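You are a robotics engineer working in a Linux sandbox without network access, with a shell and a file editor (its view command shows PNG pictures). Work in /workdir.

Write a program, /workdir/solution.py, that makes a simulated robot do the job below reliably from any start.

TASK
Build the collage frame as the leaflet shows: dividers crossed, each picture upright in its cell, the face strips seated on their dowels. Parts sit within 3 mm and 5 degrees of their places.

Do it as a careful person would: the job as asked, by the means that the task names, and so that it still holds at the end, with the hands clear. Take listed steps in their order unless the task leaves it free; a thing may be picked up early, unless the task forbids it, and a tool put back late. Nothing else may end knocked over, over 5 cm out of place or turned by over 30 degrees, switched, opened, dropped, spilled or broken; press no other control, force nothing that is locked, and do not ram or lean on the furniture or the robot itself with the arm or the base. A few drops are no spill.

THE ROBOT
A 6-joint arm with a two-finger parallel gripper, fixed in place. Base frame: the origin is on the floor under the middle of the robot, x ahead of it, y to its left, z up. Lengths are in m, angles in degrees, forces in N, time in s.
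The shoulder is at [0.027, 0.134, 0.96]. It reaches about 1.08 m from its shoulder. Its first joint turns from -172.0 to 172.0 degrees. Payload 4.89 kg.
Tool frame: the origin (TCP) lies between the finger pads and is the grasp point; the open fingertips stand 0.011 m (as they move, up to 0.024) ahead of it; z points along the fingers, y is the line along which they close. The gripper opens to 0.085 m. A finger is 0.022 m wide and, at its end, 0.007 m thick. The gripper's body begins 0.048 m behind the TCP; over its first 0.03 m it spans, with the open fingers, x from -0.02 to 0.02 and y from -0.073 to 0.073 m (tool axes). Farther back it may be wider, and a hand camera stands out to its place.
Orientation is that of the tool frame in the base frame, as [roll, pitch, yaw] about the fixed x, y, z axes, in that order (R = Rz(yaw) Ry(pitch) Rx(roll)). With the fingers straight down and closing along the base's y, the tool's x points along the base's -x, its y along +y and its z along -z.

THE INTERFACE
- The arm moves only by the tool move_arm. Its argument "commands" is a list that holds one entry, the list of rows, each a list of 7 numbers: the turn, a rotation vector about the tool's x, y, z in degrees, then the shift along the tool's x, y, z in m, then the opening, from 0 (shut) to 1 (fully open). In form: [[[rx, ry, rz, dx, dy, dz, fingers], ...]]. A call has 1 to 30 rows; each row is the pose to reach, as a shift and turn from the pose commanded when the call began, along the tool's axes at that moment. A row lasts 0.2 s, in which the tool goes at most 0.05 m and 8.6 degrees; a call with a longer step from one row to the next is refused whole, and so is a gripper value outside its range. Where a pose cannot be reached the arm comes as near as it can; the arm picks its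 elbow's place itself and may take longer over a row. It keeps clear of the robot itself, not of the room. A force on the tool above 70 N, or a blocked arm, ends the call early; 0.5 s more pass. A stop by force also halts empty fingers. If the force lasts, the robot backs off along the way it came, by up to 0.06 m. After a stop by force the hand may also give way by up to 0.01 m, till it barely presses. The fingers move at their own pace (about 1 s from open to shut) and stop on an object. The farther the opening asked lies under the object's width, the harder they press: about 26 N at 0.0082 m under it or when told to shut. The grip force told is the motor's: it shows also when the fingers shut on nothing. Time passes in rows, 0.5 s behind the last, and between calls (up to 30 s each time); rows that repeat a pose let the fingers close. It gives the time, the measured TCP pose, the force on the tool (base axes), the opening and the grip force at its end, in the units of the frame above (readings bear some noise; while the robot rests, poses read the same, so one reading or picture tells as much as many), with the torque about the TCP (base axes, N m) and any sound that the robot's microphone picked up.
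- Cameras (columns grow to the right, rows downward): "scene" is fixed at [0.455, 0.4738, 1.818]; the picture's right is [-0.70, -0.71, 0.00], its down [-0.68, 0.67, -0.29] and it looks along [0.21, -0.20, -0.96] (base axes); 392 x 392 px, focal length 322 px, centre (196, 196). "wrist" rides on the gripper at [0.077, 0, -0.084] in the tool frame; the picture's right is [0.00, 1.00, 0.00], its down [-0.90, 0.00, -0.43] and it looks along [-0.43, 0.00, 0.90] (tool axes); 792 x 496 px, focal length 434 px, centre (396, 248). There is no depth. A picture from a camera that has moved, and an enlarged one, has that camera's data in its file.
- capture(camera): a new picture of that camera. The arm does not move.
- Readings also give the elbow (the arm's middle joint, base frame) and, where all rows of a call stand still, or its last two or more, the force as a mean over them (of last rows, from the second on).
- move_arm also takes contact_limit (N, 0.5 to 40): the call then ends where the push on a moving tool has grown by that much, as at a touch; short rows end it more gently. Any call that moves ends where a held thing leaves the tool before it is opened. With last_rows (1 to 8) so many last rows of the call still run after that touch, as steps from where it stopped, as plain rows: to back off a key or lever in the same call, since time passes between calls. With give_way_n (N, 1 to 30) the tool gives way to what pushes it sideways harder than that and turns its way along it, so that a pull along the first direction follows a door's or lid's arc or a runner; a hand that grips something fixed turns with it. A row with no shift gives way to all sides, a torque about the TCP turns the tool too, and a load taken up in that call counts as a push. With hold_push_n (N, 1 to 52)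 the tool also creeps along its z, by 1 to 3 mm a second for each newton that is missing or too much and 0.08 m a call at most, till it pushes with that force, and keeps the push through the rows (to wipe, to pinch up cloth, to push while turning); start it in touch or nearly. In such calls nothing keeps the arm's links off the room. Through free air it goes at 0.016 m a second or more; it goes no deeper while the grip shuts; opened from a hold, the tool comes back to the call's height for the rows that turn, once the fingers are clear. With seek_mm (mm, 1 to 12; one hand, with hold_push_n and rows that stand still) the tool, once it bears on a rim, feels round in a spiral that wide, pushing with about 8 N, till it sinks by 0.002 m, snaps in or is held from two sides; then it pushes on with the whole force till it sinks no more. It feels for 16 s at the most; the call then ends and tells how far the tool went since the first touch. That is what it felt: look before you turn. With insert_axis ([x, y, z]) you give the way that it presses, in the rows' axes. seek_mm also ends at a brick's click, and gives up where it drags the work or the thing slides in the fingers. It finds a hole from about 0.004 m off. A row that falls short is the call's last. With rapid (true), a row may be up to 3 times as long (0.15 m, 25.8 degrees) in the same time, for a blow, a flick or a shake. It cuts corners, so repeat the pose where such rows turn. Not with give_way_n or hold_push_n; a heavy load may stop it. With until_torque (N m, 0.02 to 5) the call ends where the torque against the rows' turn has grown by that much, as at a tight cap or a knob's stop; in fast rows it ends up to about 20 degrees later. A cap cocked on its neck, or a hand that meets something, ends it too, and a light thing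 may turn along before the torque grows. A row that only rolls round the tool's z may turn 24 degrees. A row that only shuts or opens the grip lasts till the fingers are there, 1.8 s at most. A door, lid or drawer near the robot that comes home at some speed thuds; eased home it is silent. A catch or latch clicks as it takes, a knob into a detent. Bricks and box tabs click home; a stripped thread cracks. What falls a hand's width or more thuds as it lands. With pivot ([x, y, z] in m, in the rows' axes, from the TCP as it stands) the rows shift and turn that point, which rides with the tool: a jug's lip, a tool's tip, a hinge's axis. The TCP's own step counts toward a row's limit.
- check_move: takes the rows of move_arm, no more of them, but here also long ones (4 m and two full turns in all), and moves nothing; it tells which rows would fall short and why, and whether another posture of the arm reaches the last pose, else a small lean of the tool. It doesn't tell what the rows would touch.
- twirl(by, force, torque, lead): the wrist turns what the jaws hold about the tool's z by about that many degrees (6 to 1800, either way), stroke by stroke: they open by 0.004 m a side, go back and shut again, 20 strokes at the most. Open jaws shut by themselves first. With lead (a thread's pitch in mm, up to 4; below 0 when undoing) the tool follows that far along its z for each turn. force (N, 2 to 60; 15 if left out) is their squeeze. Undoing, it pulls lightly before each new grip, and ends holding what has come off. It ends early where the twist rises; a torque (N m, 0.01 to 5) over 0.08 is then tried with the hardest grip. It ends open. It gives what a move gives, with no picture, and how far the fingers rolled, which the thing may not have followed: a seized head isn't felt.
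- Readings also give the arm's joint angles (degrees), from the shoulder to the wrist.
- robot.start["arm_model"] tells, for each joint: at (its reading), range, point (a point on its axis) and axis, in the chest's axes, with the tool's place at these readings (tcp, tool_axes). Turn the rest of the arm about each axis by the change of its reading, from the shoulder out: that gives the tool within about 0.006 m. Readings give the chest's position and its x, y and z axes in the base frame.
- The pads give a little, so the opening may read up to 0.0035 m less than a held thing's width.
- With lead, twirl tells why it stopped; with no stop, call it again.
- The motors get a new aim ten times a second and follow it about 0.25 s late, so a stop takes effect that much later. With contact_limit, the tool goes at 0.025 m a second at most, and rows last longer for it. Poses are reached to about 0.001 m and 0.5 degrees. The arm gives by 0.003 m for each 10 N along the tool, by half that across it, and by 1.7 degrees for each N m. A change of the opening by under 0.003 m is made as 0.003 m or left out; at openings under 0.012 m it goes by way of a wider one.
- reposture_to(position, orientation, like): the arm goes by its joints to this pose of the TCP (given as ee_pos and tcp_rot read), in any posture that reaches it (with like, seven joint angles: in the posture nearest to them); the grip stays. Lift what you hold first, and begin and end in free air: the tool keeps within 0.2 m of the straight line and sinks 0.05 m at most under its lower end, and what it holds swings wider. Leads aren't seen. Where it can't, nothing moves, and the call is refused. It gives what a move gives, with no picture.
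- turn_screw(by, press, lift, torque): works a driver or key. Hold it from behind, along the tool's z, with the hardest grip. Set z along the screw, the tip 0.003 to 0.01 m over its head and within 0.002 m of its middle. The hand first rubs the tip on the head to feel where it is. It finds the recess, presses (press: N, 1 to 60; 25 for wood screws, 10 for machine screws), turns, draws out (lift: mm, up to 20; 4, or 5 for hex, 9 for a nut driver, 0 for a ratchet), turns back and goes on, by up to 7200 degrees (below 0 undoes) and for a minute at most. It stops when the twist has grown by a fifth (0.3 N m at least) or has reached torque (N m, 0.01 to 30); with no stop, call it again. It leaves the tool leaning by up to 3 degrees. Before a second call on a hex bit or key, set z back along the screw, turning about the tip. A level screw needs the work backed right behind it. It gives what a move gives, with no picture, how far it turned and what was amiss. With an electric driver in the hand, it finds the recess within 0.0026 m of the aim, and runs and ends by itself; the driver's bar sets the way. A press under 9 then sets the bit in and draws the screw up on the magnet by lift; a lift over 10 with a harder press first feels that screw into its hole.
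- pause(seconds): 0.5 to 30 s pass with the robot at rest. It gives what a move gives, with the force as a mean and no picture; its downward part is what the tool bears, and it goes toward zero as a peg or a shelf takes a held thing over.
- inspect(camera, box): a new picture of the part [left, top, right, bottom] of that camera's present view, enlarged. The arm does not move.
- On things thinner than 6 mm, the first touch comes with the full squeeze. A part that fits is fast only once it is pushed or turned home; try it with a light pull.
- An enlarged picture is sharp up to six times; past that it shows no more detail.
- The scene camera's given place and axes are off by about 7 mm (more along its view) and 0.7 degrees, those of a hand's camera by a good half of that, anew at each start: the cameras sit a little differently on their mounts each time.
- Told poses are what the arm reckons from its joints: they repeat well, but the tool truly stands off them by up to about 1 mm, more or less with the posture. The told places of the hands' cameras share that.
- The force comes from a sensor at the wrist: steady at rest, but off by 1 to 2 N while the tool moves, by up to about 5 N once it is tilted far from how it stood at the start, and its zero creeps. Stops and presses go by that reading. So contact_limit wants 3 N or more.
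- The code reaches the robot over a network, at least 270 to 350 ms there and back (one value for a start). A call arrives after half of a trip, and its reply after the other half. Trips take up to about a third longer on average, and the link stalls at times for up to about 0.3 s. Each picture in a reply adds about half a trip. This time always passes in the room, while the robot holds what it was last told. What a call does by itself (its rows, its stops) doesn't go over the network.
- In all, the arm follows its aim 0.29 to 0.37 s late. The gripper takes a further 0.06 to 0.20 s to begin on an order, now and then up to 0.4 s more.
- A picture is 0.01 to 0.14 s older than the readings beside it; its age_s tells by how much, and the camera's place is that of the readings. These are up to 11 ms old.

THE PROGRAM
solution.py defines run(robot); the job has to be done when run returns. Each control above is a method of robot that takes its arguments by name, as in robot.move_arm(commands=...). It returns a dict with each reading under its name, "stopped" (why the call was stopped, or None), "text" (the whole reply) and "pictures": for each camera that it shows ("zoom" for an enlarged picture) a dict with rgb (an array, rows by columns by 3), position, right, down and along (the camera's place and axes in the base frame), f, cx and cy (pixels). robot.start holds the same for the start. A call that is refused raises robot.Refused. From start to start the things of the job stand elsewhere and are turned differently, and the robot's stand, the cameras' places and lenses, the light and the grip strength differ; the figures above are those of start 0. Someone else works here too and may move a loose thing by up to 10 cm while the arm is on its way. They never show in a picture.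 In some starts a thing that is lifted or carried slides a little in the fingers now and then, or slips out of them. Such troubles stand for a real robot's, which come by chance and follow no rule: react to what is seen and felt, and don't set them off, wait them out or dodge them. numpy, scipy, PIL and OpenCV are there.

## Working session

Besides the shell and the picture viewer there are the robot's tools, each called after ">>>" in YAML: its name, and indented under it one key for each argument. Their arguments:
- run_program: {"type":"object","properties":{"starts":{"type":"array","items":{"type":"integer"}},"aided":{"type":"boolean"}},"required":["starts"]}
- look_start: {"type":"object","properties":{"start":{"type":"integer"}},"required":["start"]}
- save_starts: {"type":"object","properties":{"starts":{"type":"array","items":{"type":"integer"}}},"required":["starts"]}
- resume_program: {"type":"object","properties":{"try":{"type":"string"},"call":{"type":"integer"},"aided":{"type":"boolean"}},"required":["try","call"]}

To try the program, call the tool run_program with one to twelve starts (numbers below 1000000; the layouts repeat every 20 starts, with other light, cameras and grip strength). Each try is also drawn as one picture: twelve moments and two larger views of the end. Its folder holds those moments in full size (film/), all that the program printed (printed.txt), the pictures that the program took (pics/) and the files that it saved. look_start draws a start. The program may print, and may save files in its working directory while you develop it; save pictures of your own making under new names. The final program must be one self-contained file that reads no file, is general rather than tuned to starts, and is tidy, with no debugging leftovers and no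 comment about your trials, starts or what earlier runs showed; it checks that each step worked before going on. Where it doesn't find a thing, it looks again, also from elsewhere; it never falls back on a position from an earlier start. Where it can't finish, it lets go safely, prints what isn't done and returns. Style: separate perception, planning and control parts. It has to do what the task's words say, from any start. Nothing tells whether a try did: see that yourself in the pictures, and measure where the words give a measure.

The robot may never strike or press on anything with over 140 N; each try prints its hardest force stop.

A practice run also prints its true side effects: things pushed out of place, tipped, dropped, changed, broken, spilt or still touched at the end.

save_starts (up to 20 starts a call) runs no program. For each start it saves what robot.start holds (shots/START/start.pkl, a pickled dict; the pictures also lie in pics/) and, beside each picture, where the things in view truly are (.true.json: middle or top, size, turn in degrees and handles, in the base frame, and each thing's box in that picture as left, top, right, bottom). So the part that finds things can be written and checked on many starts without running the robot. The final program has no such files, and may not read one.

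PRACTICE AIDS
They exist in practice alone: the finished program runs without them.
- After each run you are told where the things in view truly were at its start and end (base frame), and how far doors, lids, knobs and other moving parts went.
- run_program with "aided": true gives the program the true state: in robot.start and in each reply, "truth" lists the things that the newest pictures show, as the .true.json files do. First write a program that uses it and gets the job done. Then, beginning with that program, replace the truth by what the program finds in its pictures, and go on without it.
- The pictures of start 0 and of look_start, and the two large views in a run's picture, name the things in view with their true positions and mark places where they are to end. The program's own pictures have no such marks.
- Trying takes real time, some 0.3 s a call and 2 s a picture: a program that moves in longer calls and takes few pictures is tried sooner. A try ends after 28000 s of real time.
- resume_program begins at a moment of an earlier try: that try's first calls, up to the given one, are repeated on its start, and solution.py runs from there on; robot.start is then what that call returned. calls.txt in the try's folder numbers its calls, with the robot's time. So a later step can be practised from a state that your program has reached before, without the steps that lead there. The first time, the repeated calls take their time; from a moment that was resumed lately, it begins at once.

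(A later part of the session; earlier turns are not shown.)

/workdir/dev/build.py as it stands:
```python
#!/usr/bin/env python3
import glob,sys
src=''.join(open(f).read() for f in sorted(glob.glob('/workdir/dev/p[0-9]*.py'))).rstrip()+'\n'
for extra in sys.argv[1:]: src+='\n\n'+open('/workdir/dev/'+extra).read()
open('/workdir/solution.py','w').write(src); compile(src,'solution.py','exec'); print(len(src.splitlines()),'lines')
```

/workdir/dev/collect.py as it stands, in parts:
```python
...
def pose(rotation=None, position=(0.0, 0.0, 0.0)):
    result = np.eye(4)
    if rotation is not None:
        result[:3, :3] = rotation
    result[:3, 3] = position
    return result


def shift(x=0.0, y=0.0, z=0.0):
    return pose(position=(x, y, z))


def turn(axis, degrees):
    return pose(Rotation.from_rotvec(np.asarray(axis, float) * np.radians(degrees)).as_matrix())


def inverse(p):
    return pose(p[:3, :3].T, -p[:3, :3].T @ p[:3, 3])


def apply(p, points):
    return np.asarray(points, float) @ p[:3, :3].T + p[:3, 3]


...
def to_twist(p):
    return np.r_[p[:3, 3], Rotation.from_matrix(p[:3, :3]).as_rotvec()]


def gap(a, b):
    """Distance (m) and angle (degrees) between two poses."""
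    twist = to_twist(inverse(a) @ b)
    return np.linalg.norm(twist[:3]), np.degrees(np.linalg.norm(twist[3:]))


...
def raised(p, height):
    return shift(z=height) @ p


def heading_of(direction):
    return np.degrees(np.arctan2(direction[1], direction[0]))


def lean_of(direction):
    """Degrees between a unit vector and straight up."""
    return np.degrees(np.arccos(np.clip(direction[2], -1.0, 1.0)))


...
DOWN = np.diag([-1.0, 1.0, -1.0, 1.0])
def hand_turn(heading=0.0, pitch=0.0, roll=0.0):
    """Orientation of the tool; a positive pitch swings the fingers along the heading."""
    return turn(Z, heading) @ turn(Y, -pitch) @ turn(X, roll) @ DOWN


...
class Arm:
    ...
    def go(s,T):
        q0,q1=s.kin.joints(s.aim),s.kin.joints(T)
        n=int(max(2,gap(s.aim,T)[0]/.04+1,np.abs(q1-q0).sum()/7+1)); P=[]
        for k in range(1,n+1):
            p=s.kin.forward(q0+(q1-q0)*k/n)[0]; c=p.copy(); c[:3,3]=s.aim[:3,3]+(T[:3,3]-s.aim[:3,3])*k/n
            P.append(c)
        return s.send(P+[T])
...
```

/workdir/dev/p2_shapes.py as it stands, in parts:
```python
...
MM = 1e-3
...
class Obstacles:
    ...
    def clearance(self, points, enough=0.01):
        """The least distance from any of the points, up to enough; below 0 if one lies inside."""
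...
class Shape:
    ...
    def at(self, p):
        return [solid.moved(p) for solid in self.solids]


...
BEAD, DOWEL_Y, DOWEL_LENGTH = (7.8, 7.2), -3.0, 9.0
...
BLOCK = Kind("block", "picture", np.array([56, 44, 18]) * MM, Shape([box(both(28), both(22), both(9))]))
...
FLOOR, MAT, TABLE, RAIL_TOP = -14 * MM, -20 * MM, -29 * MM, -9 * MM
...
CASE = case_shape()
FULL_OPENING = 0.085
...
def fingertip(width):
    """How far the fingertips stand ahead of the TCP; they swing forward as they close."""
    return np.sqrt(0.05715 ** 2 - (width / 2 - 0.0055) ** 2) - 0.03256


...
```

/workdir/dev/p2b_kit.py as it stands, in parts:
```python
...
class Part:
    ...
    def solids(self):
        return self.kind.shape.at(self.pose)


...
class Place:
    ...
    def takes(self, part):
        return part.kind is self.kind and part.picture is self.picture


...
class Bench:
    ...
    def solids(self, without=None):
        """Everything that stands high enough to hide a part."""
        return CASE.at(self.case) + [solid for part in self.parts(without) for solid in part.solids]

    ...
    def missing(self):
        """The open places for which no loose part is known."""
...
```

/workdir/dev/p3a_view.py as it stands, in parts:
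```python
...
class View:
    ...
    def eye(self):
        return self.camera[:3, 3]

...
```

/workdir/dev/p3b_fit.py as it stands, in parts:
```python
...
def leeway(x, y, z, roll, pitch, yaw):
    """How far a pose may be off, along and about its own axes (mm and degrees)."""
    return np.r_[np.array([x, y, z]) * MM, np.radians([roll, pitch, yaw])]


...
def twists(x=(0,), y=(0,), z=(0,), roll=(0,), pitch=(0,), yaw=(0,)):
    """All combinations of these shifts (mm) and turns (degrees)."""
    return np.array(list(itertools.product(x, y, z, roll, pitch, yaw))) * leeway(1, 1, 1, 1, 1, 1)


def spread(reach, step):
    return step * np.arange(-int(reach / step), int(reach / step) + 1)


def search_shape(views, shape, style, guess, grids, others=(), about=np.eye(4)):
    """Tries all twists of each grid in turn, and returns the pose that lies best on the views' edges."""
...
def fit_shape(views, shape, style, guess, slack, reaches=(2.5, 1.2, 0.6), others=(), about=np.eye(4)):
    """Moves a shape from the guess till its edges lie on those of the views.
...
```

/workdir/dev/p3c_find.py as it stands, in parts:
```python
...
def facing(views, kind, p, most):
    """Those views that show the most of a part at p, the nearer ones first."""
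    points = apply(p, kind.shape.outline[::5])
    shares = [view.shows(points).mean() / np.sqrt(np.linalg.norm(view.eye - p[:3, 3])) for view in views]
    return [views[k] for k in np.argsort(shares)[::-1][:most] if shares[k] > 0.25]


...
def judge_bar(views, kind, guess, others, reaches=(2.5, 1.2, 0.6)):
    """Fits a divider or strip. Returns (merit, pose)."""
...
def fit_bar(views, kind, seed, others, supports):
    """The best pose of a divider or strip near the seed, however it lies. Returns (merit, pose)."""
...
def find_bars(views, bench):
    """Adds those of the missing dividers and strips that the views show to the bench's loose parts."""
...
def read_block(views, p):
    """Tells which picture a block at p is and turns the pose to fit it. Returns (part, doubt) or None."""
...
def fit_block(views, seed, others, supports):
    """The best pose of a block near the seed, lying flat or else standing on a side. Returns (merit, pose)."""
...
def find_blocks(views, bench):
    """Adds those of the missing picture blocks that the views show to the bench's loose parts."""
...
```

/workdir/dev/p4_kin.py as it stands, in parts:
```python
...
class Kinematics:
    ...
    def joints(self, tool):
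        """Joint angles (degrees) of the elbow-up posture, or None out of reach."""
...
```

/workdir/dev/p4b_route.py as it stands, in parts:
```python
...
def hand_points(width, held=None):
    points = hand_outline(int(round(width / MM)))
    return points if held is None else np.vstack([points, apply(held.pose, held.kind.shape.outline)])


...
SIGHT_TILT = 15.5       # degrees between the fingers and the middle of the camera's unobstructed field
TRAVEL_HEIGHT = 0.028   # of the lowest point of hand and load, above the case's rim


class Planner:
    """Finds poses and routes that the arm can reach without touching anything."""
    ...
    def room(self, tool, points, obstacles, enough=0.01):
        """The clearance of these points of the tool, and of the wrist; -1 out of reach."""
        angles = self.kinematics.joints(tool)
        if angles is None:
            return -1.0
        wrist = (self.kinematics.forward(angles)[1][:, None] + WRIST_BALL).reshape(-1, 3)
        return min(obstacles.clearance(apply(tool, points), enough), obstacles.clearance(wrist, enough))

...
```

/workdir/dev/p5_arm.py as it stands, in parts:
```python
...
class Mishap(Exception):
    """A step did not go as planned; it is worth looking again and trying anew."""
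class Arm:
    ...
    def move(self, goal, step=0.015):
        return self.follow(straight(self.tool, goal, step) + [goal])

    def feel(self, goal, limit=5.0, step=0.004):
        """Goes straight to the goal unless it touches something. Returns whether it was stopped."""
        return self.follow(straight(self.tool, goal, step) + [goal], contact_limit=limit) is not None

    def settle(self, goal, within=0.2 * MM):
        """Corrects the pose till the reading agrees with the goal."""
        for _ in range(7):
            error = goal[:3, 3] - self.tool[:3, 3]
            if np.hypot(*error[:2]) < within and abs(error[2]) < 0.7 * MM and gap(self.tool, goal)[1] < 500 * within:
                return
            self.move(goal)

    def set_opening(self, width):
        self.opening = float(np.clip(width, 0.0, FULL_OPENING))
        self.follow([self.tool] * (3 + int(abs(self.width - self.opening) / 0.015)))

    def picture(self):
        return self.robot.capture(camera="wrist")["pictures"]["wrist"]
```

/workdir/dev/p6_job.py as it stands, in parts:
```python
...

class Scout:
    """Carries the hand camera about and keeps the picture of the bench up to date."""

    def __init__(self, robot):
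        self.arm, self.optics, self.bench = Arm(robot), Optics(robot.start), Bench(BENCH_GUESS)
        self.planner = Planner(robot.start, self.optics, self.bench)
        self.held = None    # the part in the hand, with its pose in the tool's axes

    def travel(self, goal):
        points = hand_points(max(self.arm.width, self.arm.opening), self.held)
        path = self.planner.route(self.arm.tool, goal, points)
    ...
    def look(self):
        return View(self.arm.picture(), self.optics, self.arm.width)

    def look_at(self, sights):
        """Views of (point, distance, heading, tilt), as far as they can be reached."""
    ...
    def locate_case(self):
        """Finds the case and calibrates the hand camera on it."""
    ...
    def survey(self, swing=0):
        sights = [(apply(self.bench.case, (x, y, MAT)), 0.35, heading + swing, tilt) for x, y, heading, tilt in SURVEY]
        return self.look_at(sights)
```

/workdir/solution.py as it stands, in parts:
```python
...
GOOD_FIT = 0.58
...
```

```bash
cd /workdir
cd dev; cat > p3d_track.py <<'E'
# ======================================================================================
# Perception: checking on known things
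# ======================================================================================

NEARBY = (twists(x=spread(6, 1), y=spread(6, 1), yaw=spread(3, 1)), twists(x=spread(2, 1), z=spread(4, 1), pitch=spread(3, 1)))


def style_of(kind):
    return "colour" if kind is BLOCK else "dark"


def find_again(views, part, bench):
    """The part as close views show it at about its known place, however it lies now; None if it is not there."""
    others, supports = bench.solids(part), bench.supports(part)
    seed = shift(*part.pose[:3, 3]) @ turn(Z, heading_of(part.pose[:3, 0]))
    if part.kind is BLOCK:
        fit = fit_shape(views, BLOCK.shape, "colour", search_shape(views, BLOCK.shape, "colour", part.pose, NEARBY, others),
                        leeway(3, 3, 3, 5, 5, 5), others=others)
        merit, p = (fit.quality, fit.pose) if fit.quality > GOOD_FIT + 0.1 else fit_block(views, seed, others, supports)
        reading = read_block(views, p) if merit > GOOD_FIT - 0.08 else None
        return reading and replace(reading[0], merit=merit)
    merit, p = judge_bar(views, part.kind, search_shape(views, part.kind.shape, "dark", part.pose, NEARBY, others), others)
    if merit < SURE_FIT:
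        merit, p = max((merit, p), fit_bar(views, part.kind, seed, others, supports), key=lambda r: r[0])
    return replace(part, pose=p, merit=merit) if merit > GOOD_FIT else None


def track_part(view, part, others):
    """Fits a part that is expected to lie where it was, to one more view."""
    return fit_shape([view], part.kind.shape, style_of(part.kind), part.pose, leeway(1, 1, 0.4, 0.5, 0.5, 0.7), others=others)


def track_held(view, held):
    """Fits the part in the fingers, where it may have slid and swivelled between the pads."""
    shape, style, about = held.kind.shape, style_of(held.kind), inverse(held.pose)
    slack, guess = leeway(4, 0.5, 3, 1, 5, 0.5), view.tool @ held.pose
    best = fit_shape([view], shape, style, guess, slack, (2, 1, 0.5, 0.3), about=about)
    if best.quality < SURE_FIT:
        grid = twists(x=spread(12, 1), z=spread(8, 2), pitch=spread(8, 2))
        for pitch in (0, -14, 14, -28, 28):
            p = search_shape([view], shape, style, guess @ about @ turn(Y, pitch) @ held.pose, [grid], about=about)
            fit = fit_shape([view], shape, style, p, slack, (2, 1, 0.5, 0.3), about=about)
            best = fit if fit.quality > best.quality + 0.04 else best
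    return best


def track_case(views, case, others):
    """Fits the case, which lies loose between its corner stops."""
    return fit_shape(views, CASE, "light", case, leeway(1.5, 1.5, 1, 0.15, 0.15, 0.7), (2.5, 1.2, 0.6, 0.4), others)


E
cat > p4c_grasp.py <<'E'
# ======================================================================================
# Planning: grasps
# ======================================================================================

@dataclass(frozen=True)
class Handling:
    """How one family of parts is held and put in (mm)."""

    depths: tuple       # of the fingertips below the part's top, the best first
    plays: tuple        # between each pad and the part on the way down
    end_in_view: float  # where its end should be along the tool's x, for the hand camera to see it
    hover: float        # above its seat, while it is lined up
    aside: float        # outward of its seat, while it is measured
    let_go: float       # the most that it may be above its seat when the fingers open


HANDLING = {"divider": Handling((10, 8, 6), (6, 3.5, 2), 70, 17, 0, 5),
            "block": Handling((7, 5.5), (8, 5, 3), 70, 21, 0, 10),
            "strip": Handling((12.5, 11), (7, 4, 2.5), 86, 21, 33, 4)}
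PLAIN_GRASP = 6.0       # a grasp that costs more is only used to put the part down for a better one


@dataclass
class Grasp:
    hold: np.ndarray    # the tool in the part's axes
    width: float
    opening: float
    cost: float


def make_hold(kind, inward, closing, depth, offset, pitch):
    """The tool's pose in the part's axes, with the fingertips this deep under the face that they pass."""
    along = np.cross(closing, inward)
    tips = pose(np.column_stack([along, closing, inward]), offset * along + (depth - abs(inward @ kind.size) / 2) * inward)
    return tips @ turn(Y, pitch) @ shift(z=-fingertip(abs(closing @ kind.size)))


def grasps(kind, inward, depths=None):
    """The ways to take a part with the fingers pointing about along one of its axes, the best first."""
    handling, found = HANDLING[kind.family], []
    for closing in (X, -X, Y, -Y, Z, -Z):
        width, length = abs(closing @ kind.size), abs(np.cross(closing, inward) @ kind.size)
        if closing @ inward or width > 0.06:
            continue
        best = max(length / 2 - handling.end_in_view * MM, 0.0)
        offsets = [x for x in best + spread(0.12, 0.008) if abs(x) < length / 2 - 0.012]
        for (deep, depth), (tight, play), offset, pitch in itertools.product(
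                enumerate(depths or handling.depths), enumerate(handling.plays), offsets, (0, 8, -8, 16, -16, 25, -25, 35, 45)):
            cost = deep + 1.2 * tight + abs(pitch) / 5 + max(offset - best, 4 * (best - offset)) / 0.016
            found.append((cost, closing, depth * MM, offset, pitch, width, width + 2 * play * MM))
    for cost, closing, depth, offset, pitch, width, opening in sorted(found, key=lambda g: g[0]):
        yield Grasp(make_hold(kind, inward, closing, depth, offset, pitch), width, opening, cost)


def seats_of(place):
    return [place.seat, place.seat @ turn(Z, 180)] if place.kind.family == "divider" else [place.seat]


class GraspPlanner(Planner):
    """Chooses how to take a part, and how to bring it to its place."""

    def can_hold(self, p, grasp, obstacles, margin=1.5 * MM):
        """Whether the hand has room at a part at p, and on the last stretch of the way there."""
        tool, hand = p @ grasp.hold, hand_points(grasp.opening)
        return (self.room(tool, hand, obstacles) >= margin and self.room(tool, hand_points(grasp.width), obstacles) > 0
                and self.room(tool @ shift(z=-APPROACH), hand, obstacles) >= margin
                and self.kinematics.joints(shift(0.004, 0, 0.06) @ tool) is not None)

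    def release_height(self, kind, seat, hold, width, obstacles):
        """The least height above its seat at which the hand has room with this part; None if it is too high."""
        tool = self.bench.case @ seat @ hold
        hand = np.vstack([hand_points(width), hand_points(width + RELEASE)])
        if self.kinematics.joints(shift(0.004, 0, 0.06) @ tool) is None:
            return None
        heights = np.arange(0, HANDLING[kind.family].let_go + 0.1, 0.5) * MM
        if self.room(raised(tool, heights[-1]), hand, obstacles) < 0.6 * MM:
            return None
        return next(h for h in heights if self.room(raised(tool, h), hand, obstacles) >= 0.6 * MM)

    def direct_grasp(self, part, place, obstacles):
        """(grasp, seat) to bring the part straight to its place, or None."""
        best, least = None, PLAIN_GRASP
        if lean_of(part.pose[:3, 2]) > 55:
            return None
        for grasp in itertools.takewhile(lambda g: g.cost < least, grasps(part.kind, -Z)):
            if not self.can_hold(part.pose, grasp, obstacles):
                continue
            tight = 3 - min(self.room(part.pose @ grasp.hold, hand_points(grasp.opening), obstacles) / MM, 3)
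            for seat in seats_of(place):
                height = self.release_height(part.kind, seat, grasp.hold, grasp.width, obstacles)
                if height is not None:
                    rolls = [self.kinematics.joints(p @ grasp.hold)[5] for p in (part.pose, self.bench.case @ seat)]
                    cost = grasp.cost + tight + 0.1 * height / MM + np.abs(rolls).sum() / 400
                    if cost < least:
                        best, least = (grasp, seat), cost
        return best

    def parking_spots(self, part):
        """Upright poses on the mat, or for a strip on the rails, the nearest first."""
        if part.kind.family == "strip":
            spots = [shift(0, y * MM, RAIL_TOP + 9 * MM) @ turn(Z, way) for y in range(180, 405, 8) for way in (0, 180)]
        else:
            spots = [shift(x * MM, y * MM, MAT + part.kind.size[2] / 2) @ turn(Z, way) for way in range(0, 360, 45)
                     for x in range(-175, 76, 25) for y in range(-390, 391, 30)]
        spots = [self.bench.case @ spot for spot in spots]
        return sorted(spots, key=lambda p: np.linalg.norm(p[:3, 3] - part.pose[:3, 3]) + gap(p, part.pose)[1] / 1500)

    def is_free(self, kind, p, obstacles):
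        """Whether a part at p would rest there with room around it."""
        outline = apply(p, kind.shape.outline)
        if kind.family != "strip" and np.any(np.abs(apply(inverse(self.bench.case @ shift(-0.035)), outline)[:, :2]) > (0.16, 0.425)):
            return False
        return obstacles.clearance(outline + 6 * MM * Z) > (5.5 if kind.family != "strip" else 4) * MM

    def parking(self, part, place, grasp, obstacles):
        """A spot to put the part down with this grasp, from which it can go straight to its place; or None."""
        spots = (p for p in self.parking_spots(part) if self.can_hold(p, grasp, obstacles) and self.is_free(part.kind, p, obstacles))
        return next((p for p in itertools.islice(spots, 40) if self.direct_grasp(replace(part, pose=p), place, obstacles)), None)

    def detour(self, part, place, obstacles):
        """(grasp, spot) to move an upright part to where it can be taken better, or None."""
        possible = (grasp for grasp in grasps(part.kind, -Z) if self.can_hold(part.pose, grasp, obstacles, 0.8 * MM))
        for grasp in itertools.islice(possible, 12):
            spot = self.parking(part, place, grasp, obstacles)
            if spot is not None:
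                return grasp, spot
        return None


E
python3 - <<'E'
s=open('p4b_route.py').read()
s=s.replace('''TRAVEL_HEIGHT = 0.028   # of the lowest point of hand and load, above the case's rim
''','''TRAVEL_HEIGHT = 0.028   # of the lowest point of hand and load, above the case's rim
APPROACH = 0.04         # the last, guarded stretch of the way to a part
RELEASE = 0.008         # how much wider than a part the fingers open to let go of it
''')
open('p4b_route.py','w').write(s)
s=open('p6_job.py').read()
s=s.replace("Planner(robot.start","GraspPlanner(robot.start")
s=s.rstrip()+'''

    def take_stock(self, views):
        find_bars(views, self.bench)
        find_blocks(views, self.bench)

    def look_closely(self, p, distance=0.22):
        """Views of a part at p from two sides, with its length across the picture."""
        outward = heading_of(p[:3, 3] - self.planner.kinematics.base)
        heading = outward + (heading_of(p[:3, 0]) - outward) % 180 - 90
        return self.look_at([(p[:3, 3], distance, heading, tilt) for tilt in (-12, 32)])

    def search_around(self, point):
        """Looks anew at everything near a point, and for whatever is missing there."""
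        outward = heading_of(point - self.planner.kinematics.base)
        views = self.look_at([(point + (x, y, 0), 0.3, outward + heading, tilt) for x, y, heading, tilt in AROUND])
        for part in [part for part in self.bench.loose if np.linalg.norm(part.pose[:3, 3] - point) < 0.16]:
            self.update(part, find_again(facing(views, part.kind, part.pose, 4), part, self.bench))
        self.take_stock(views)

    def update(self, part, seen):
        """Replaces what was known of a part by what was seen of it, which may be nothing."""
        self.bench.loose = [other for other in self.bench.loose
                            if other is not part and not (seen and seen.picture and other.picture is seen.picture)]
        if seen:
            self.bench.loose.append(seen)

    def find(self, place):
        """A part for this place, measured from close by. Looks further and further if need be."""
        for attempt in range(6):
            parts = sorted(filter(place.takes, self.bench.loose), key=lambda part: lean_of(part.pose[:3, 2]) // 15 - part.merit / 9)
            if not parts:
                self.take_stock(self.survey(swing=25 * (attempt % 3 - 1)))
                continue
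            seen = find_again(self.look_closely(parts[0].pose), parts[0], self.bench)
            self.update(parts[0], seen)
            if seen and place.takes(seen):
                return seen
            self.search_around(parts[0].pose[:3, 3])
        raise Mishap(f"no {place.name} was found")


'''
s=s.replace('''

class Scout:''','''AROUND = [(-0.05, 0.0, 0, -5), (0.05, 0.0, 0, 25), (0.0, 0.06, 70, 22), (0.0, -0.06, -70, 22)]


class Scout:''')
open('p6_job.py','w').write(s)
E
cat > p7_build.py <<'E'
# ======================================================================================
# Control: building
# ======================================================================================

# Where to aim (mm along and across the part, degrees) when it has not gone in at the first try.
NUDGES = [(0, 0, 0), (0, 0, 0), (0, 0.4, 0), (0, -0.4, 0), (0.5, 0, 0), (-0.5, 0, 0), (0, 0, 0.25), (0, 0, -0.25),
          (0.6, 0.6, 0), (-0.6, -0.6, 0), (0.6, -0.6, 0), (-0.6, 0.6, 0), (1.1, 0, 0), (-1.1, 0, 0), (0, 1.0, 0), (0, -1.0, 0)]


def height_above(kind, p, seat):
    """How far the highest corner of a part at p is above where it would be in its seat."""
    return (apply(p, kind.shape.corners) - apply(seat, kind.shape.corners))[:, 2].max()


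class Builder(Scout):
    """Takes the parts one by one and puts them in their places."""

    def check_hold(self):
        """Measures how the part sits in the fingers. Returns the view."""
        view = self.look()
        fit = track_held(view, self.held)
        if fit.quality < 0.45 or self.arm.width < self.grip - 4.5 * MM:
            raise Mishap(f"the {self.held.name} is not in the fingers as it should be")
        self.held.pose = inverse(view.tool) @ fit.pose
        return view

    def check_lying(self, part):
        """Makes sure that the part still lies where it was seen, and measures it once more."""
        fit = track_part(self.look(), part, self.bench.solids(part))
        if fit.quality < 0.45 or gap(fit.pose, part.pose)[0] > 3 * MM:
            raise Mishap(f"the {part.name} has moved")
        part.pose = fit.pose

    def pick(self, part, grasp):
        arm = self.arm
        self.spot = part.pose[:3, 3]
        self.travel(part.pose @ grasp.hold @ shift(z=-APPROACH))
        arm.set_opening(grasp.opening)
        self.check_lying(part)
        arm.settle(part.pose @ grasp.hold @ shift(z=-APPROACH), within=0.5 * MM)
        if arm.feel(part.pose @ grasp.hold) and gap(arm.tool, part.pose @ grasp.hold)[0] > 2 * MM:
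            raise Mishap(f"the fingers met something on their way to the {part.name}")
        arm.settle(part.pose @ grasp.hold, within=0.5 * MM)
        self.check_lying(part)
        arm.set_opening(0.0)
        self.bench.loose.remove(part)
        self.held, self.grip = replace(part, pose=inverse(grasp.hold)), grasp.width
        if not -4.5 * MM < arm.width - grasp.width < 2 * MM:
            raise Mishap(f"the fingers did not close on the {part.name}")
        arm.move(raised(arm.tool, 0.025), step=0.006)
        self.check_hold()

    def release(self):
        self.arm.set_opening(self.grip + RELEASE)
        self.held = None
        self.arm.move(self.arm.tool @ shift(z=-0.03), step=0.008)

    def put_down(self, spot):
        """Lowers the held part at this pose till it touches, and lets go."""
        part = self.held
        self.travel(raised(spot, 0.012) @ inverse(part.pose))
        self.check_hold()
        self.arm.settle(raised(spot, 0.012) @ inverse(part.pose), within=0.5 * MM)
        self.arm.feel(raised(spot, -1.5 * MM) @ inverse(part.pose), limit=3.5, step=0.002)
        self.bench.loose.append(replace(part, pose=self.arm.tool @ part.pose))
        self.release()

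    def measure_case(self, views):
        in_hand = self.held.kind.shape.at(views[0].tool @ self.held.pose) if self.held else []
        fit = track_case(views, self.bench.case, [solid for part in self.bench.parts() for solid in part.solids] + in_hand)
        if fit.quality > 0.4:
            self.bench.case = fit.pose

    def insert(self, place, seat):
        """Lines the held part up over its seat and lowers it in. Returns whether it went in."""
        arm, kind, handling = self.arm, place.kind, HANDLING[place.kind.family]

        def tool_at(height, nudge=np.eye(4)):
            return raised(self.bench.case @ seat @ nudge, height) @ inverse(self.held.pose)

        hover, aside = handling.hover * MM, shift(y=-handling.aside * MM)
        self.travel(tool_at(hover + 3 * MM, aside))
        for x, y, yaw in NUDGES:
            self.measure_case([self.check_hold()])
            release = self.planner.release_height(kind, seat, inverse(self.held.pose), self.grip, self.bench.obstacles())
            if release is None:
                return False
            nudge = shift(x * MM, y * MM) @ turn(Z, yaw)
            arm.move(tool_at(hover, nudge))
            arm.settle(tool_at(hover, nudge))
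            arm.feel(raised(arm.tool, release - hover), limit=6.0, step=0.002)
            self.check_hold()
            if height_above(kind, arm.tool @ self.held.pose, self.bench.case @ seat) < handling.let_go * MM + 1.5 * MM:
                return True
            arm.move(raised(arm.tool, hover + 3 * MM - (arm.tool @ self.held.pose - self.bench.case @ seat)[2, 3]), step=0.006)
            arm.move(tool_at(hover + 3 * MM, aside))
        return False

    def press(self, place, spots, force):
        """Pushes a part home with the shut fingers, at these spots of its top."""
        arm, target = self.arm, self.bench.target(place)
        arm.set_opening(0.0)
        obstacles = self.bench.obstacles()
        for x, y in spots:
            top = shift(*apply(target, (x, y, place.kind.size[2] / 2)))
            tools = [top @ hand_turn(heading_of(target[:3, 0]) + way) @ shift(z=-fingertip(0)) for way in (0, 180, 90, 270)]
            tool = min((t for t in tools if self.planner.room(raised(t, 0.012), hand_points(0), obstacles) > 0),
                       key=lambda t: gap(t, arm.tool)[1])
            self.travel(raised(tool, 0.014))
            arm.feel(raised(tool, -0.015), limit=force, step=0.002)
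            arm.move(raised(tool, 0.03))

    def is_seated(self, place):
        """Looks whether the part sits in its place."""
        views = self.look_closely(self.bench.target(place))
        self.measure_case(views)
        target = self.bench.target(place)
        fit = fit_shape(views, place.kind.shape, style_of(place.kind), target, leeway(1, 1, 3, 3, 3, 1), others=self.bench.solids())
        return fit.quality > 0.5 and height_above(place.kind, fit.pose, target) < 2 * MM

    def fill(self, place):
        """One try at getting a part into this place, or at least nearer to that."""
        self.arm.set_opening(FULL_OPENING)
        part = self.find(place)
        obstacles = self.bench.obstacles(part)
        direct = self.planner.direct_grasp(part, place, obstacles)
        detour = direct or self.planner.detour(part, place, obstacles)
        if not detour:
            raise Mishap(f"found no way to take the {part.name}")
        self.pick(part, detour[0])
        if not direct:
            return self.put_down(detour[1])
        if not self.insert(place, direct[1]):
            raise Mishap(f"the {part.name} did not go in")
        self.release()
        if place.kind.family == "strip":
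            self.press(place, [(x, DOWEL_Y * MM) for x in place.kind.marks], 30)
        self.arm.set_opening(FULL_OPENING)
        place.filled = self.is_seated(place)
        if not place.filled:
            raise Mishap(f"the {part.name} is not seated")

    def build(self):
        views = self.locate_case()
        self.take_stock(views + self.survey())
        for place in self.bench.places:
            for _ in range(3):
                if not place.filled:
                    self.fill(place)


def run(robot):
    Builder(robot).build()
E
cat > d_log.py <<'E'
# ---- dev hooks
import pickle, time, traceback
_LOG={'views':[],'events':[]}
_T=[0.0]; _N=[0]
def _say(*a):
    line=f'[{_N[0]} {_T[0]:.0f}s] '+' '.join(str(x) for x in a); _LOG['events'].append(line)
def _tw(t): return np.r_[t[:3]*1e3,np.degrees(t[3:])].round(2).tolist()
def _wrap(owner,name,after):
    get=(lambda: owner[name]) if isinstance(owner,dict) else (lambda: getattr(owner,name))
    f=get()
    def g(*a,**k):
        r=f(*a,**k); after(r,*a,**k); return r
    if isinstance(owner,dict): owner[name]=g
    else: setattr(owner,name,g)
_G=globals(); _B=[None]
def _c(p): return _tw(to_twist(inverse(_B[0].bench.case)@p))
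def _note(r,s,reply):
    _T[0]=reply['time_s']; _N[0]+=1
    if reply.get('stopped'): _say('   stopped:',reply['stopped'][:90],reply['force'])
    if 'sound' in reply and reply['sound']: _say('   sound',reply['sound'])
_wrap(Arm,'note',_note)
def _pic(r,s): _N[0]+=1
_wrap(Arm,'picture',_pic)
def _look(r,s): r.n=len(_LOG['views']); _LOG['views'].append((cv2.imencode('.png',r.rgb)[1],r.tool,r.width,r.focal,r.centre,s.bench.case.copy(),s.held and (s.held.kind.name,s.held.pose.copy())))
_wrap(Scout,'look',_look)
_wrap(_G,'track_held',lambda r,v,h:_say('  held v%d q%.2f'%(v.n,r.quality),_tw(to_twist(inverse(v.tool)@r.pose@inverse(h.pose))),'w%.1f'%(v.width*1e3),'at',_c(r.pose)[:3]))
_wrap(_G,'track_part',lambda r,v,p,o:_say('  lying v%d q%.2f'%(v.n,r.quality),_tw(to_twist(inverse(p.pose)@r.pose))))
_wrap(_G,'track_case',lambda r,v,c,o:_say('  case v%d q%.2f'%(v[0].n,r.quality),_tw(to_twist(inverse(c)@r.pose))))
_wrap(_G,'find_again',lambda r,v,p,b:_say(' again',p.name,[x.n for x in v],r and (r.name,round(float(r.merit),2),_c(r.pose),'d',_tw(to_twist(inverse(p.pose)@r.pose)))))
_wrap(_G,'height_above',lambda r,*a:_say('  height %.1f'%(r*1e3)))
_wrap(Scout,'take_stock',lambda r,s,v:_say('stock',len(s.bench.loose),'missing',[p.name for p in s.bench.missing()]))
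_wrap(Arm,'settle',lambda r,s,g,**k:_say('  settle',_tw(np.r_[(s.tool-g)[:3,3],to_twist(inverse(g)@s.tool)[3:]])))
_wrap(Arm,'feel',lambda r,s,g,**k:_say('  feel',r,((s.tool-g)[:3,3]*1e3).round(1).tolist(),s.force.tolist()))
_wrap(GraspPlanner,'detour',lambda r,*a:_say(' detour',r and (round(r[0].cost,1),_c(r[1]))))
_pick=Builder.pick
def _p(s,part,g): _say('PICK',part.name,'cost %.1f'%g.cost,'open %.0f'%(g.opening*1e3),_tw(to_twist(g.hold@inverse(DOWN)))); return _pick(s,part,g)
Builder.pick=_p
_wrap(Builder,'insert',lambda r,s,p,*a:_say('INSERT',p.name,r))
_wrap(Builder,'is_seated',lambda r,s,p:_say('SEATED',p.name,r))
_mi=Mishap.__init__
def _m(s,*a): _mi(s,*a); _say('MISHAP',*a)
Mishap.__init__=_m
_bi=Builder.__init__
def _b(s,robot): _bi(s,robot); _B[0]=s
Builder.__init__=_b
_run=run
def run(robot):
    t0=time.time()
    try: _run(robot)
    except Exception: _say(traceback.format_exc()); print(traceback.format_exc()[-300:])
    b=_B[0]; o=b.optics; _LOG['optics']=(o.told_mount,o.error,o.gains,o.level); _LOG['start']={k:v for k,v in robot.start.items()}
    _LOG['filled']=[p.filled for p in b.bench.places]; _LOG['loose']=[(p.kind.name,p.pose,p.picture and p.picture.name) for p in b.bench.loose]; _LOG['case']=b.bench.case
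    pickle.dump(_LOG,open('log.pkl','wb')); open('events.txt','w').write('\n'.join(_LOG['events'])+'\n')
    print('filled',sum(_LOG['filled']),'mishaps',sum('MISHAP' in e for e in _LOG['events']),'real %.0f'%(time.time()-t0))
E
python3 build.py d_log.py
```

```text
1724 lines
```

>>> run_program:
  starts: [7]
  aided: true

```text
start 7: the program ran to its end; ended at 280 s after 165 calls; force stops 0; side effects: collage divider is still touched; picture: runs/011_start7/film.png
truly, at the start (base frame, m): long divider middle [0.625, 0.118, 0.756], turned -90.0 degrees; long divider middle [0.585, 0.118, 0.756], turned -90.0 degrees; short divider middle [0.615, 0.398, 0.756], turned -90.0 degrees; short divider middle [0.58, 0.398, 0.756], turned -90.0 degrees; picture block middle [0.711, -0.163, 0.758], turned 6.0 degrees; picture block middle [0.89, -0.21, 0.758], turned 139.0 degrees; picture block middle [0.809, -0.058, 0.758], turned -127.0 degrees; picture block middle [0.56, -0.255, 0.757], turned 139.0 degrees; picture block middle [0.688, -0.267, 0.758], turned -84.0 degrees; picture block middle [0.801, -0.16, 0.758], turned -138.0 degrees; picture block middle [0.576, -0.11, 0.758], turned -74.0 degrees; picture block middle [0.888, -0.066, 0.758], turned -92.0 degrees; picture block middle [0.834, -0.309, 0.758], turned 154.0 degrees; long face strip middle [0.765, 0.306, 0.764], turned 0.0 degrees; short face strip middle [0.765, 0.374, 0.764], turned 0.0 degrees; long face strip middle [0.771, 0.54, 0.764], turned 11.0 degrees
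truly, at the end (base frame, m): long divider middle [0.625, 0.118, 0.756], turned -90.0 degrees; long divider middle [0.788, 0.104, 0.77], turned -90.0 degrees; short divider middle [0.615, 0.398, 0.756], turned -90.0 degrees; short divider middle [0.58, 0.398, 0.756], turned -90.0 degrees; picture block middle [0.711, -0.163, 0.758], turned 6.0 degrees; picture block middle [0.89, -0.21, 0.758], turned 139.0 degrees; picture block middle [0.559, -0.255, 0.757], turned 139.0 degrees; picture block middle [0.688, -0.267, 0.758], turned -84.0 degrees; picture block middle [0.801, -0.16, 0.758], turned -138.0 degrees; picture block middle [0.576, -0.11, 0.758], turned -74.0 degrees; picture block middle [0.888, -0.066, 0.758], turned -92.0 degrees; picture block middle [0.834, -0.309, 0.758], turned 154.0 degrees; long face strip middle [0.765, 0.306, 0.764], turned 0.0 degrees; short face strip middle [0.765, 0.374, 0.764], turned 0.0 degrees; long face strip middle [0.771, 0.54, 0.764], turned 11.0 degrees; short face strip middle [0.765, 0.442, 0.764], turned 0.0 degrees
599, in insert
    self.measure_case([self.check_hold()])
                       ~~~~~~~~~~~~~~~^^
  File "solution.py", line 1538, in check_hold
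    raise Mishap(f"the {self.held.name} is not in the fingers as it should be")
<run_path>.Mishap: the long divider is not in the fingers as it should be

filled 0 mishaps 1 real 293
```

```bash
cd /workdir && ls dev runs && wc -l dev/p*.py && cat runs/011_start7/events.txt | tail -80
```

```text
dev:
ba0.py
build.py
cal0.npy
collect.py
d_collect.py
d_log.py
faces.pkl
lib.py
mini.py
mont.py
p0_head.py
p1_pose.py
p2_shapes.py
p2b_kit.py
p3a_view.py
p3b_fit.py
p3c_find.py
p3d_track.py
p4_kin.py
p4b_route.py
p4c_grasp.py
p5_arm.py
p6_job.py
p7_build.py
rect.py
t_find.py
tmp_arm.py

runs:
002_start1
003_start0
004_start11
005_start0
006_start0
007_start1
008_start0
008_start1
008_start2
008_start3
008_start4
008_start5
008_start6
008_start7
008_start8
008_start9
009_start11
009_start15
010_start0
010_start1
010_start10
010_start12
010_start13
010_start16
010_start18
010_start19
010_start2
010_start3
010_start5
010_start7
011_start7
   13 dev/p0_head.py
   76 dev/p1_pose.py
  195 dev/p2_shapes.py
  134 dev/p2b_kit.py
  206 dev/p3a_view.py
  154 dev/p3b_fit.py
  254 dev/p3c_find.py
   51 dev/p3d_track.py
   64 dev/p4_kin.py
   82 dev/p4b_route.py
  129 dev/p4c_grasp.py
   54 dev/p5_arm.py
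  103 dev/p6_job.py
  153 dev/p7_build.py
 1668 total
[62 143s]   held v27 q0.87 [-0.29, 0.04, -1.01, -0.01, 1.09, 0.05] w4.1 at [23.17, -0.31, 14.85]
[62 143s]   case v27 q0.98 [0.58, -0.06, 0.33, 0.02, 0.06, -0.01]
[70 155s]   settle [-0.29, 1.06, -0.23, -0.06, -0.36, -0.03]
[71 158s]    stopped: stopped in row 10: the force on the tool changed by as much as was asked; the commanded po [-0.4, -0.3, 0.9]
[71 158s]   feel True [0.5, -0.7, 3.4] [-0.4, -0.3, 0.9]
[72 158s]   held v28 q0.84 [-2.16, 0.04, -6.96, -0.14, 5.13, -0.23] w4.1 at [23.52, 1.18, 1.6]
[72 158s]   height 16.3
[75 162s]   held v29 q0.86 [0.23, 0.04, 0.75, -0.01, -1.54, -0.14] w4.1 at [23.56, -0.64, 14.07]
[75 162s]   case v29 q0.98 [0.03, 0.32, -0.03, 0.02, 0.04, -0.04]
[83 173s]   settle [-0.1, -0.01, 0.18, 0.29, 0.01, -0.1]
[84 175s]    stopped: stopped in row 5: the force on the tool changed by as much as was asked; the commanded pos [-0.6, -0.2, 0.5]
[84 175s]   feel True [0.0, 0.1, 14.2] [-0.6, -0.2, 0.5]
[85 175s]   held v30 q0.86 [0.14, 0.09, 0.09, 0.13, -0.31, 0.13] w4.1 at [23.05, -0.43, 7.91]
[85 175s]   height 15.3
[88 178s]   held v31 q0.86 [0.08, 0.03, 0.11, 0.08, -0.3, -0.02] w4.1 at [22.92, -0.32, 14.0]
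[88 178s]   case v31 q0.97 [-0.04, -0.08, -0.04, 0.01, 0.03, 0.01]
[96 190s]   settle [-0.25, -0.36, -0.1, -0.29, 0.1, -0.28]
[97 192s]    stopped: stopped in row 5: the force on the tool changed by as much as was asked; the commanded pos [-0.2, -0.6, 0.4]
[97 192s]   feel True [-0.5, 0.4, 14.2] [-0.2, -0.6, 0.4]
[98 192s]   held v32 q0.85 [0.09, -0.01, -0.04, 0.03, 0.04, -0.01] w4.1 at [22.37, -0.4, 7.68]
[98 192s]   height 14.3
[101 195s]   held v33 q0.87 [0.04, 0.02, 0.09, 0.03, -0.24, -0.02] w4.1 at [23.31, -0.12, 13.18]
[101 195s]   case v33 q0.97 [-0.03, 0.11, -0.07, 0.01, 0.01, -0.01]
[109 207s]   settle [-0.22, 0.45, -0.41, -0.15, -0.12, 0.19]
[110 209s]    stopped: stopped in row 5: the force on the tool changed by as much as was asked; the commanded pos [-0.7, -0.7, 0.2]
[110 209s]   feel True [0.2, -0.5, 14.5] [-0.7, -0.7, 0.2]
[111 209s]   held v34 q0.85 [0.0, 0.04, -0.1, 0.05, 0.06, 0.04] w4.1 at [23.35, -0.3, 7.57]
[111 209s]   height 14.5
[114 212s]   held v35 q0.88 [0.08, 0.01, 0.04, 0.08, -0.21, -0.03] w4.1 at [23.43, -0.38, 12.87]
[114 212s]   case v35 q0.98 [0.19, -0.15, -0.25, -0.0, -0.01, 0.01]
[122 224s]   settle [-0.44, -0.32, -0.52, 0.31, 0.13, -0.28]
[123 226s]    stopped: stopped in row 5: the force on the tool changed by as much as was asked; the commanded pos [-0.8, -0.5, 0.6]
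[123 226s]   feel True [0.2, 0.1, 14.8] [-0.8, -0.5, 0.6]
[124 226s]   held v36 q0.86 [0.02, 0.0, -0.06, 0.01, 0.09, 0.01] w4.1 at [22.97, -0.13, 7.62]
[124 226s]   height 14.5
[127 229s]   held v37 q0.87 [0.05, 0.01, 0.08, 0.03, -0.28, -0.02] w4.1 at [22.54, -0.21, 14.01]
[127 229s]   case v37 q0.97 [-0.07, 0.04, 0.18, 0.0, 0.0, -0.01]
[135 241s]   settle [0.34, -0.09, 0.47, 0.13, 0.14, 0.19]
[136 243s]    stopped: stopped in row 5: the force on the tool changed by as much as was asked; the commanded pos [-0.3, -0.1, 0.1]
[136 243s]   feel True [-0.5, 0.5, 13.6] [-0.3, -0.1, 0.1]
[137 243s]   held v38 q0.88 [-0.02, -0.02, -0.1, -0.04, 0.19, 0.01] w4.1 at [23.11, -0.32, 7.36]
[137 243s]   height 14.5
[140 246s]   held v39 q0.88 [0.1, -0.01, 0.08, -0.02, -0.43, -0.0] w4.1 at [23.11, -0.61, 13.51]
[140 246s]   case v39 q0.98 [-0.06, -0.13, -0.11, -0.0, 0.02, 0.01]
[148 258s]   settle [0.49, 0.26, -0.07, 0.02, -0.1, -0.04]
[149 260s]    stopped: stopped in row 5: the force on the tool changed by as much as was asked; the commanded pos [-0.4, -0.2, 0.3]
[149 260s]   feel True [-0.1, 0.0, 14.4] [-0.4, -0.2, 0.3]
[150 260s]   held v40 q0.86 [0.31, 0.0, -0.01, 0.02, 0.21, 0.01] w4.1 at [23.42, 0.24, 8.26]
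[150 260s]   height 15.0
[153 263s]   held v41 q0.83 [1.0, 0.01, 0.75, 0.08, 0.61, 0.0] w4.1 at [22.56, 2.25, 16.62]
[153 263s]   case v41 q0.99 [0.08, 0.22, 0.05, -0.0, -0.0, 0.0]
[161 274s]   settle [-0.38, 0.52, -1.47, 0.04, -0.08, 0.08]
[162 276s]    stopped: stopped in row 4: the force on the tool changed by as much as was asked; the commanded pos [-0.4, -0.7, 0.5]
[162 276s]   feel True [-0.1, 0.0, 16.5] [-0.4, -0.7, 0.5]
[163 276s]   held v42 q0.58 [-1.39, -0.34, 5.23, 0.18, 0.71, 0.03] w4.1 at [22.2, 6.4, 15.62]
[163 276s]   height 31.1
[166 280s]   held v43 q0.00 [-9.06, 0.03, 8.83, 0.01, -0.03, -0.0] w4.1 at [22.81, 0.4, 7.24]
[166 280s] MISHAP the long divider is not in the fingers as it should be
[166 280s] Traceback (most recent call last):
  File "solution.py", line 1719, in run
    try: _run(robot)
         ~~~~^^^^^^^
  File "solution.py", line 1668, in run
    Builder(robot).build()
    ~~~~~~~~~~~~~~~~~~~~^^
  File "solution.py", line 1664, in build
    self.fill(place)
    ~~~~~~~~~^^^^^^^
  File "solution.py", line 1648, in fill
    if not self.insert(place, direct[1]):
           ~~~~~~~~~~~^^^^^^^^^^^^^^^^^^
  File "solution.py", line 1682, in g
    r=f(*a,**k); after(r,*a,**k); return r
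  File "solution.py", line 1599, in insert
    self.measure_case([self.check_hold()])
                       ~~~~~~~~~~~~~~~^^
  File "solution.py", line 1538, in check_hold
    raise Mishap(f"the {self.held.name} is not in the fingers as it should be")
<run_path>.Mishap: the long divider is not in the fingers as it should be
```

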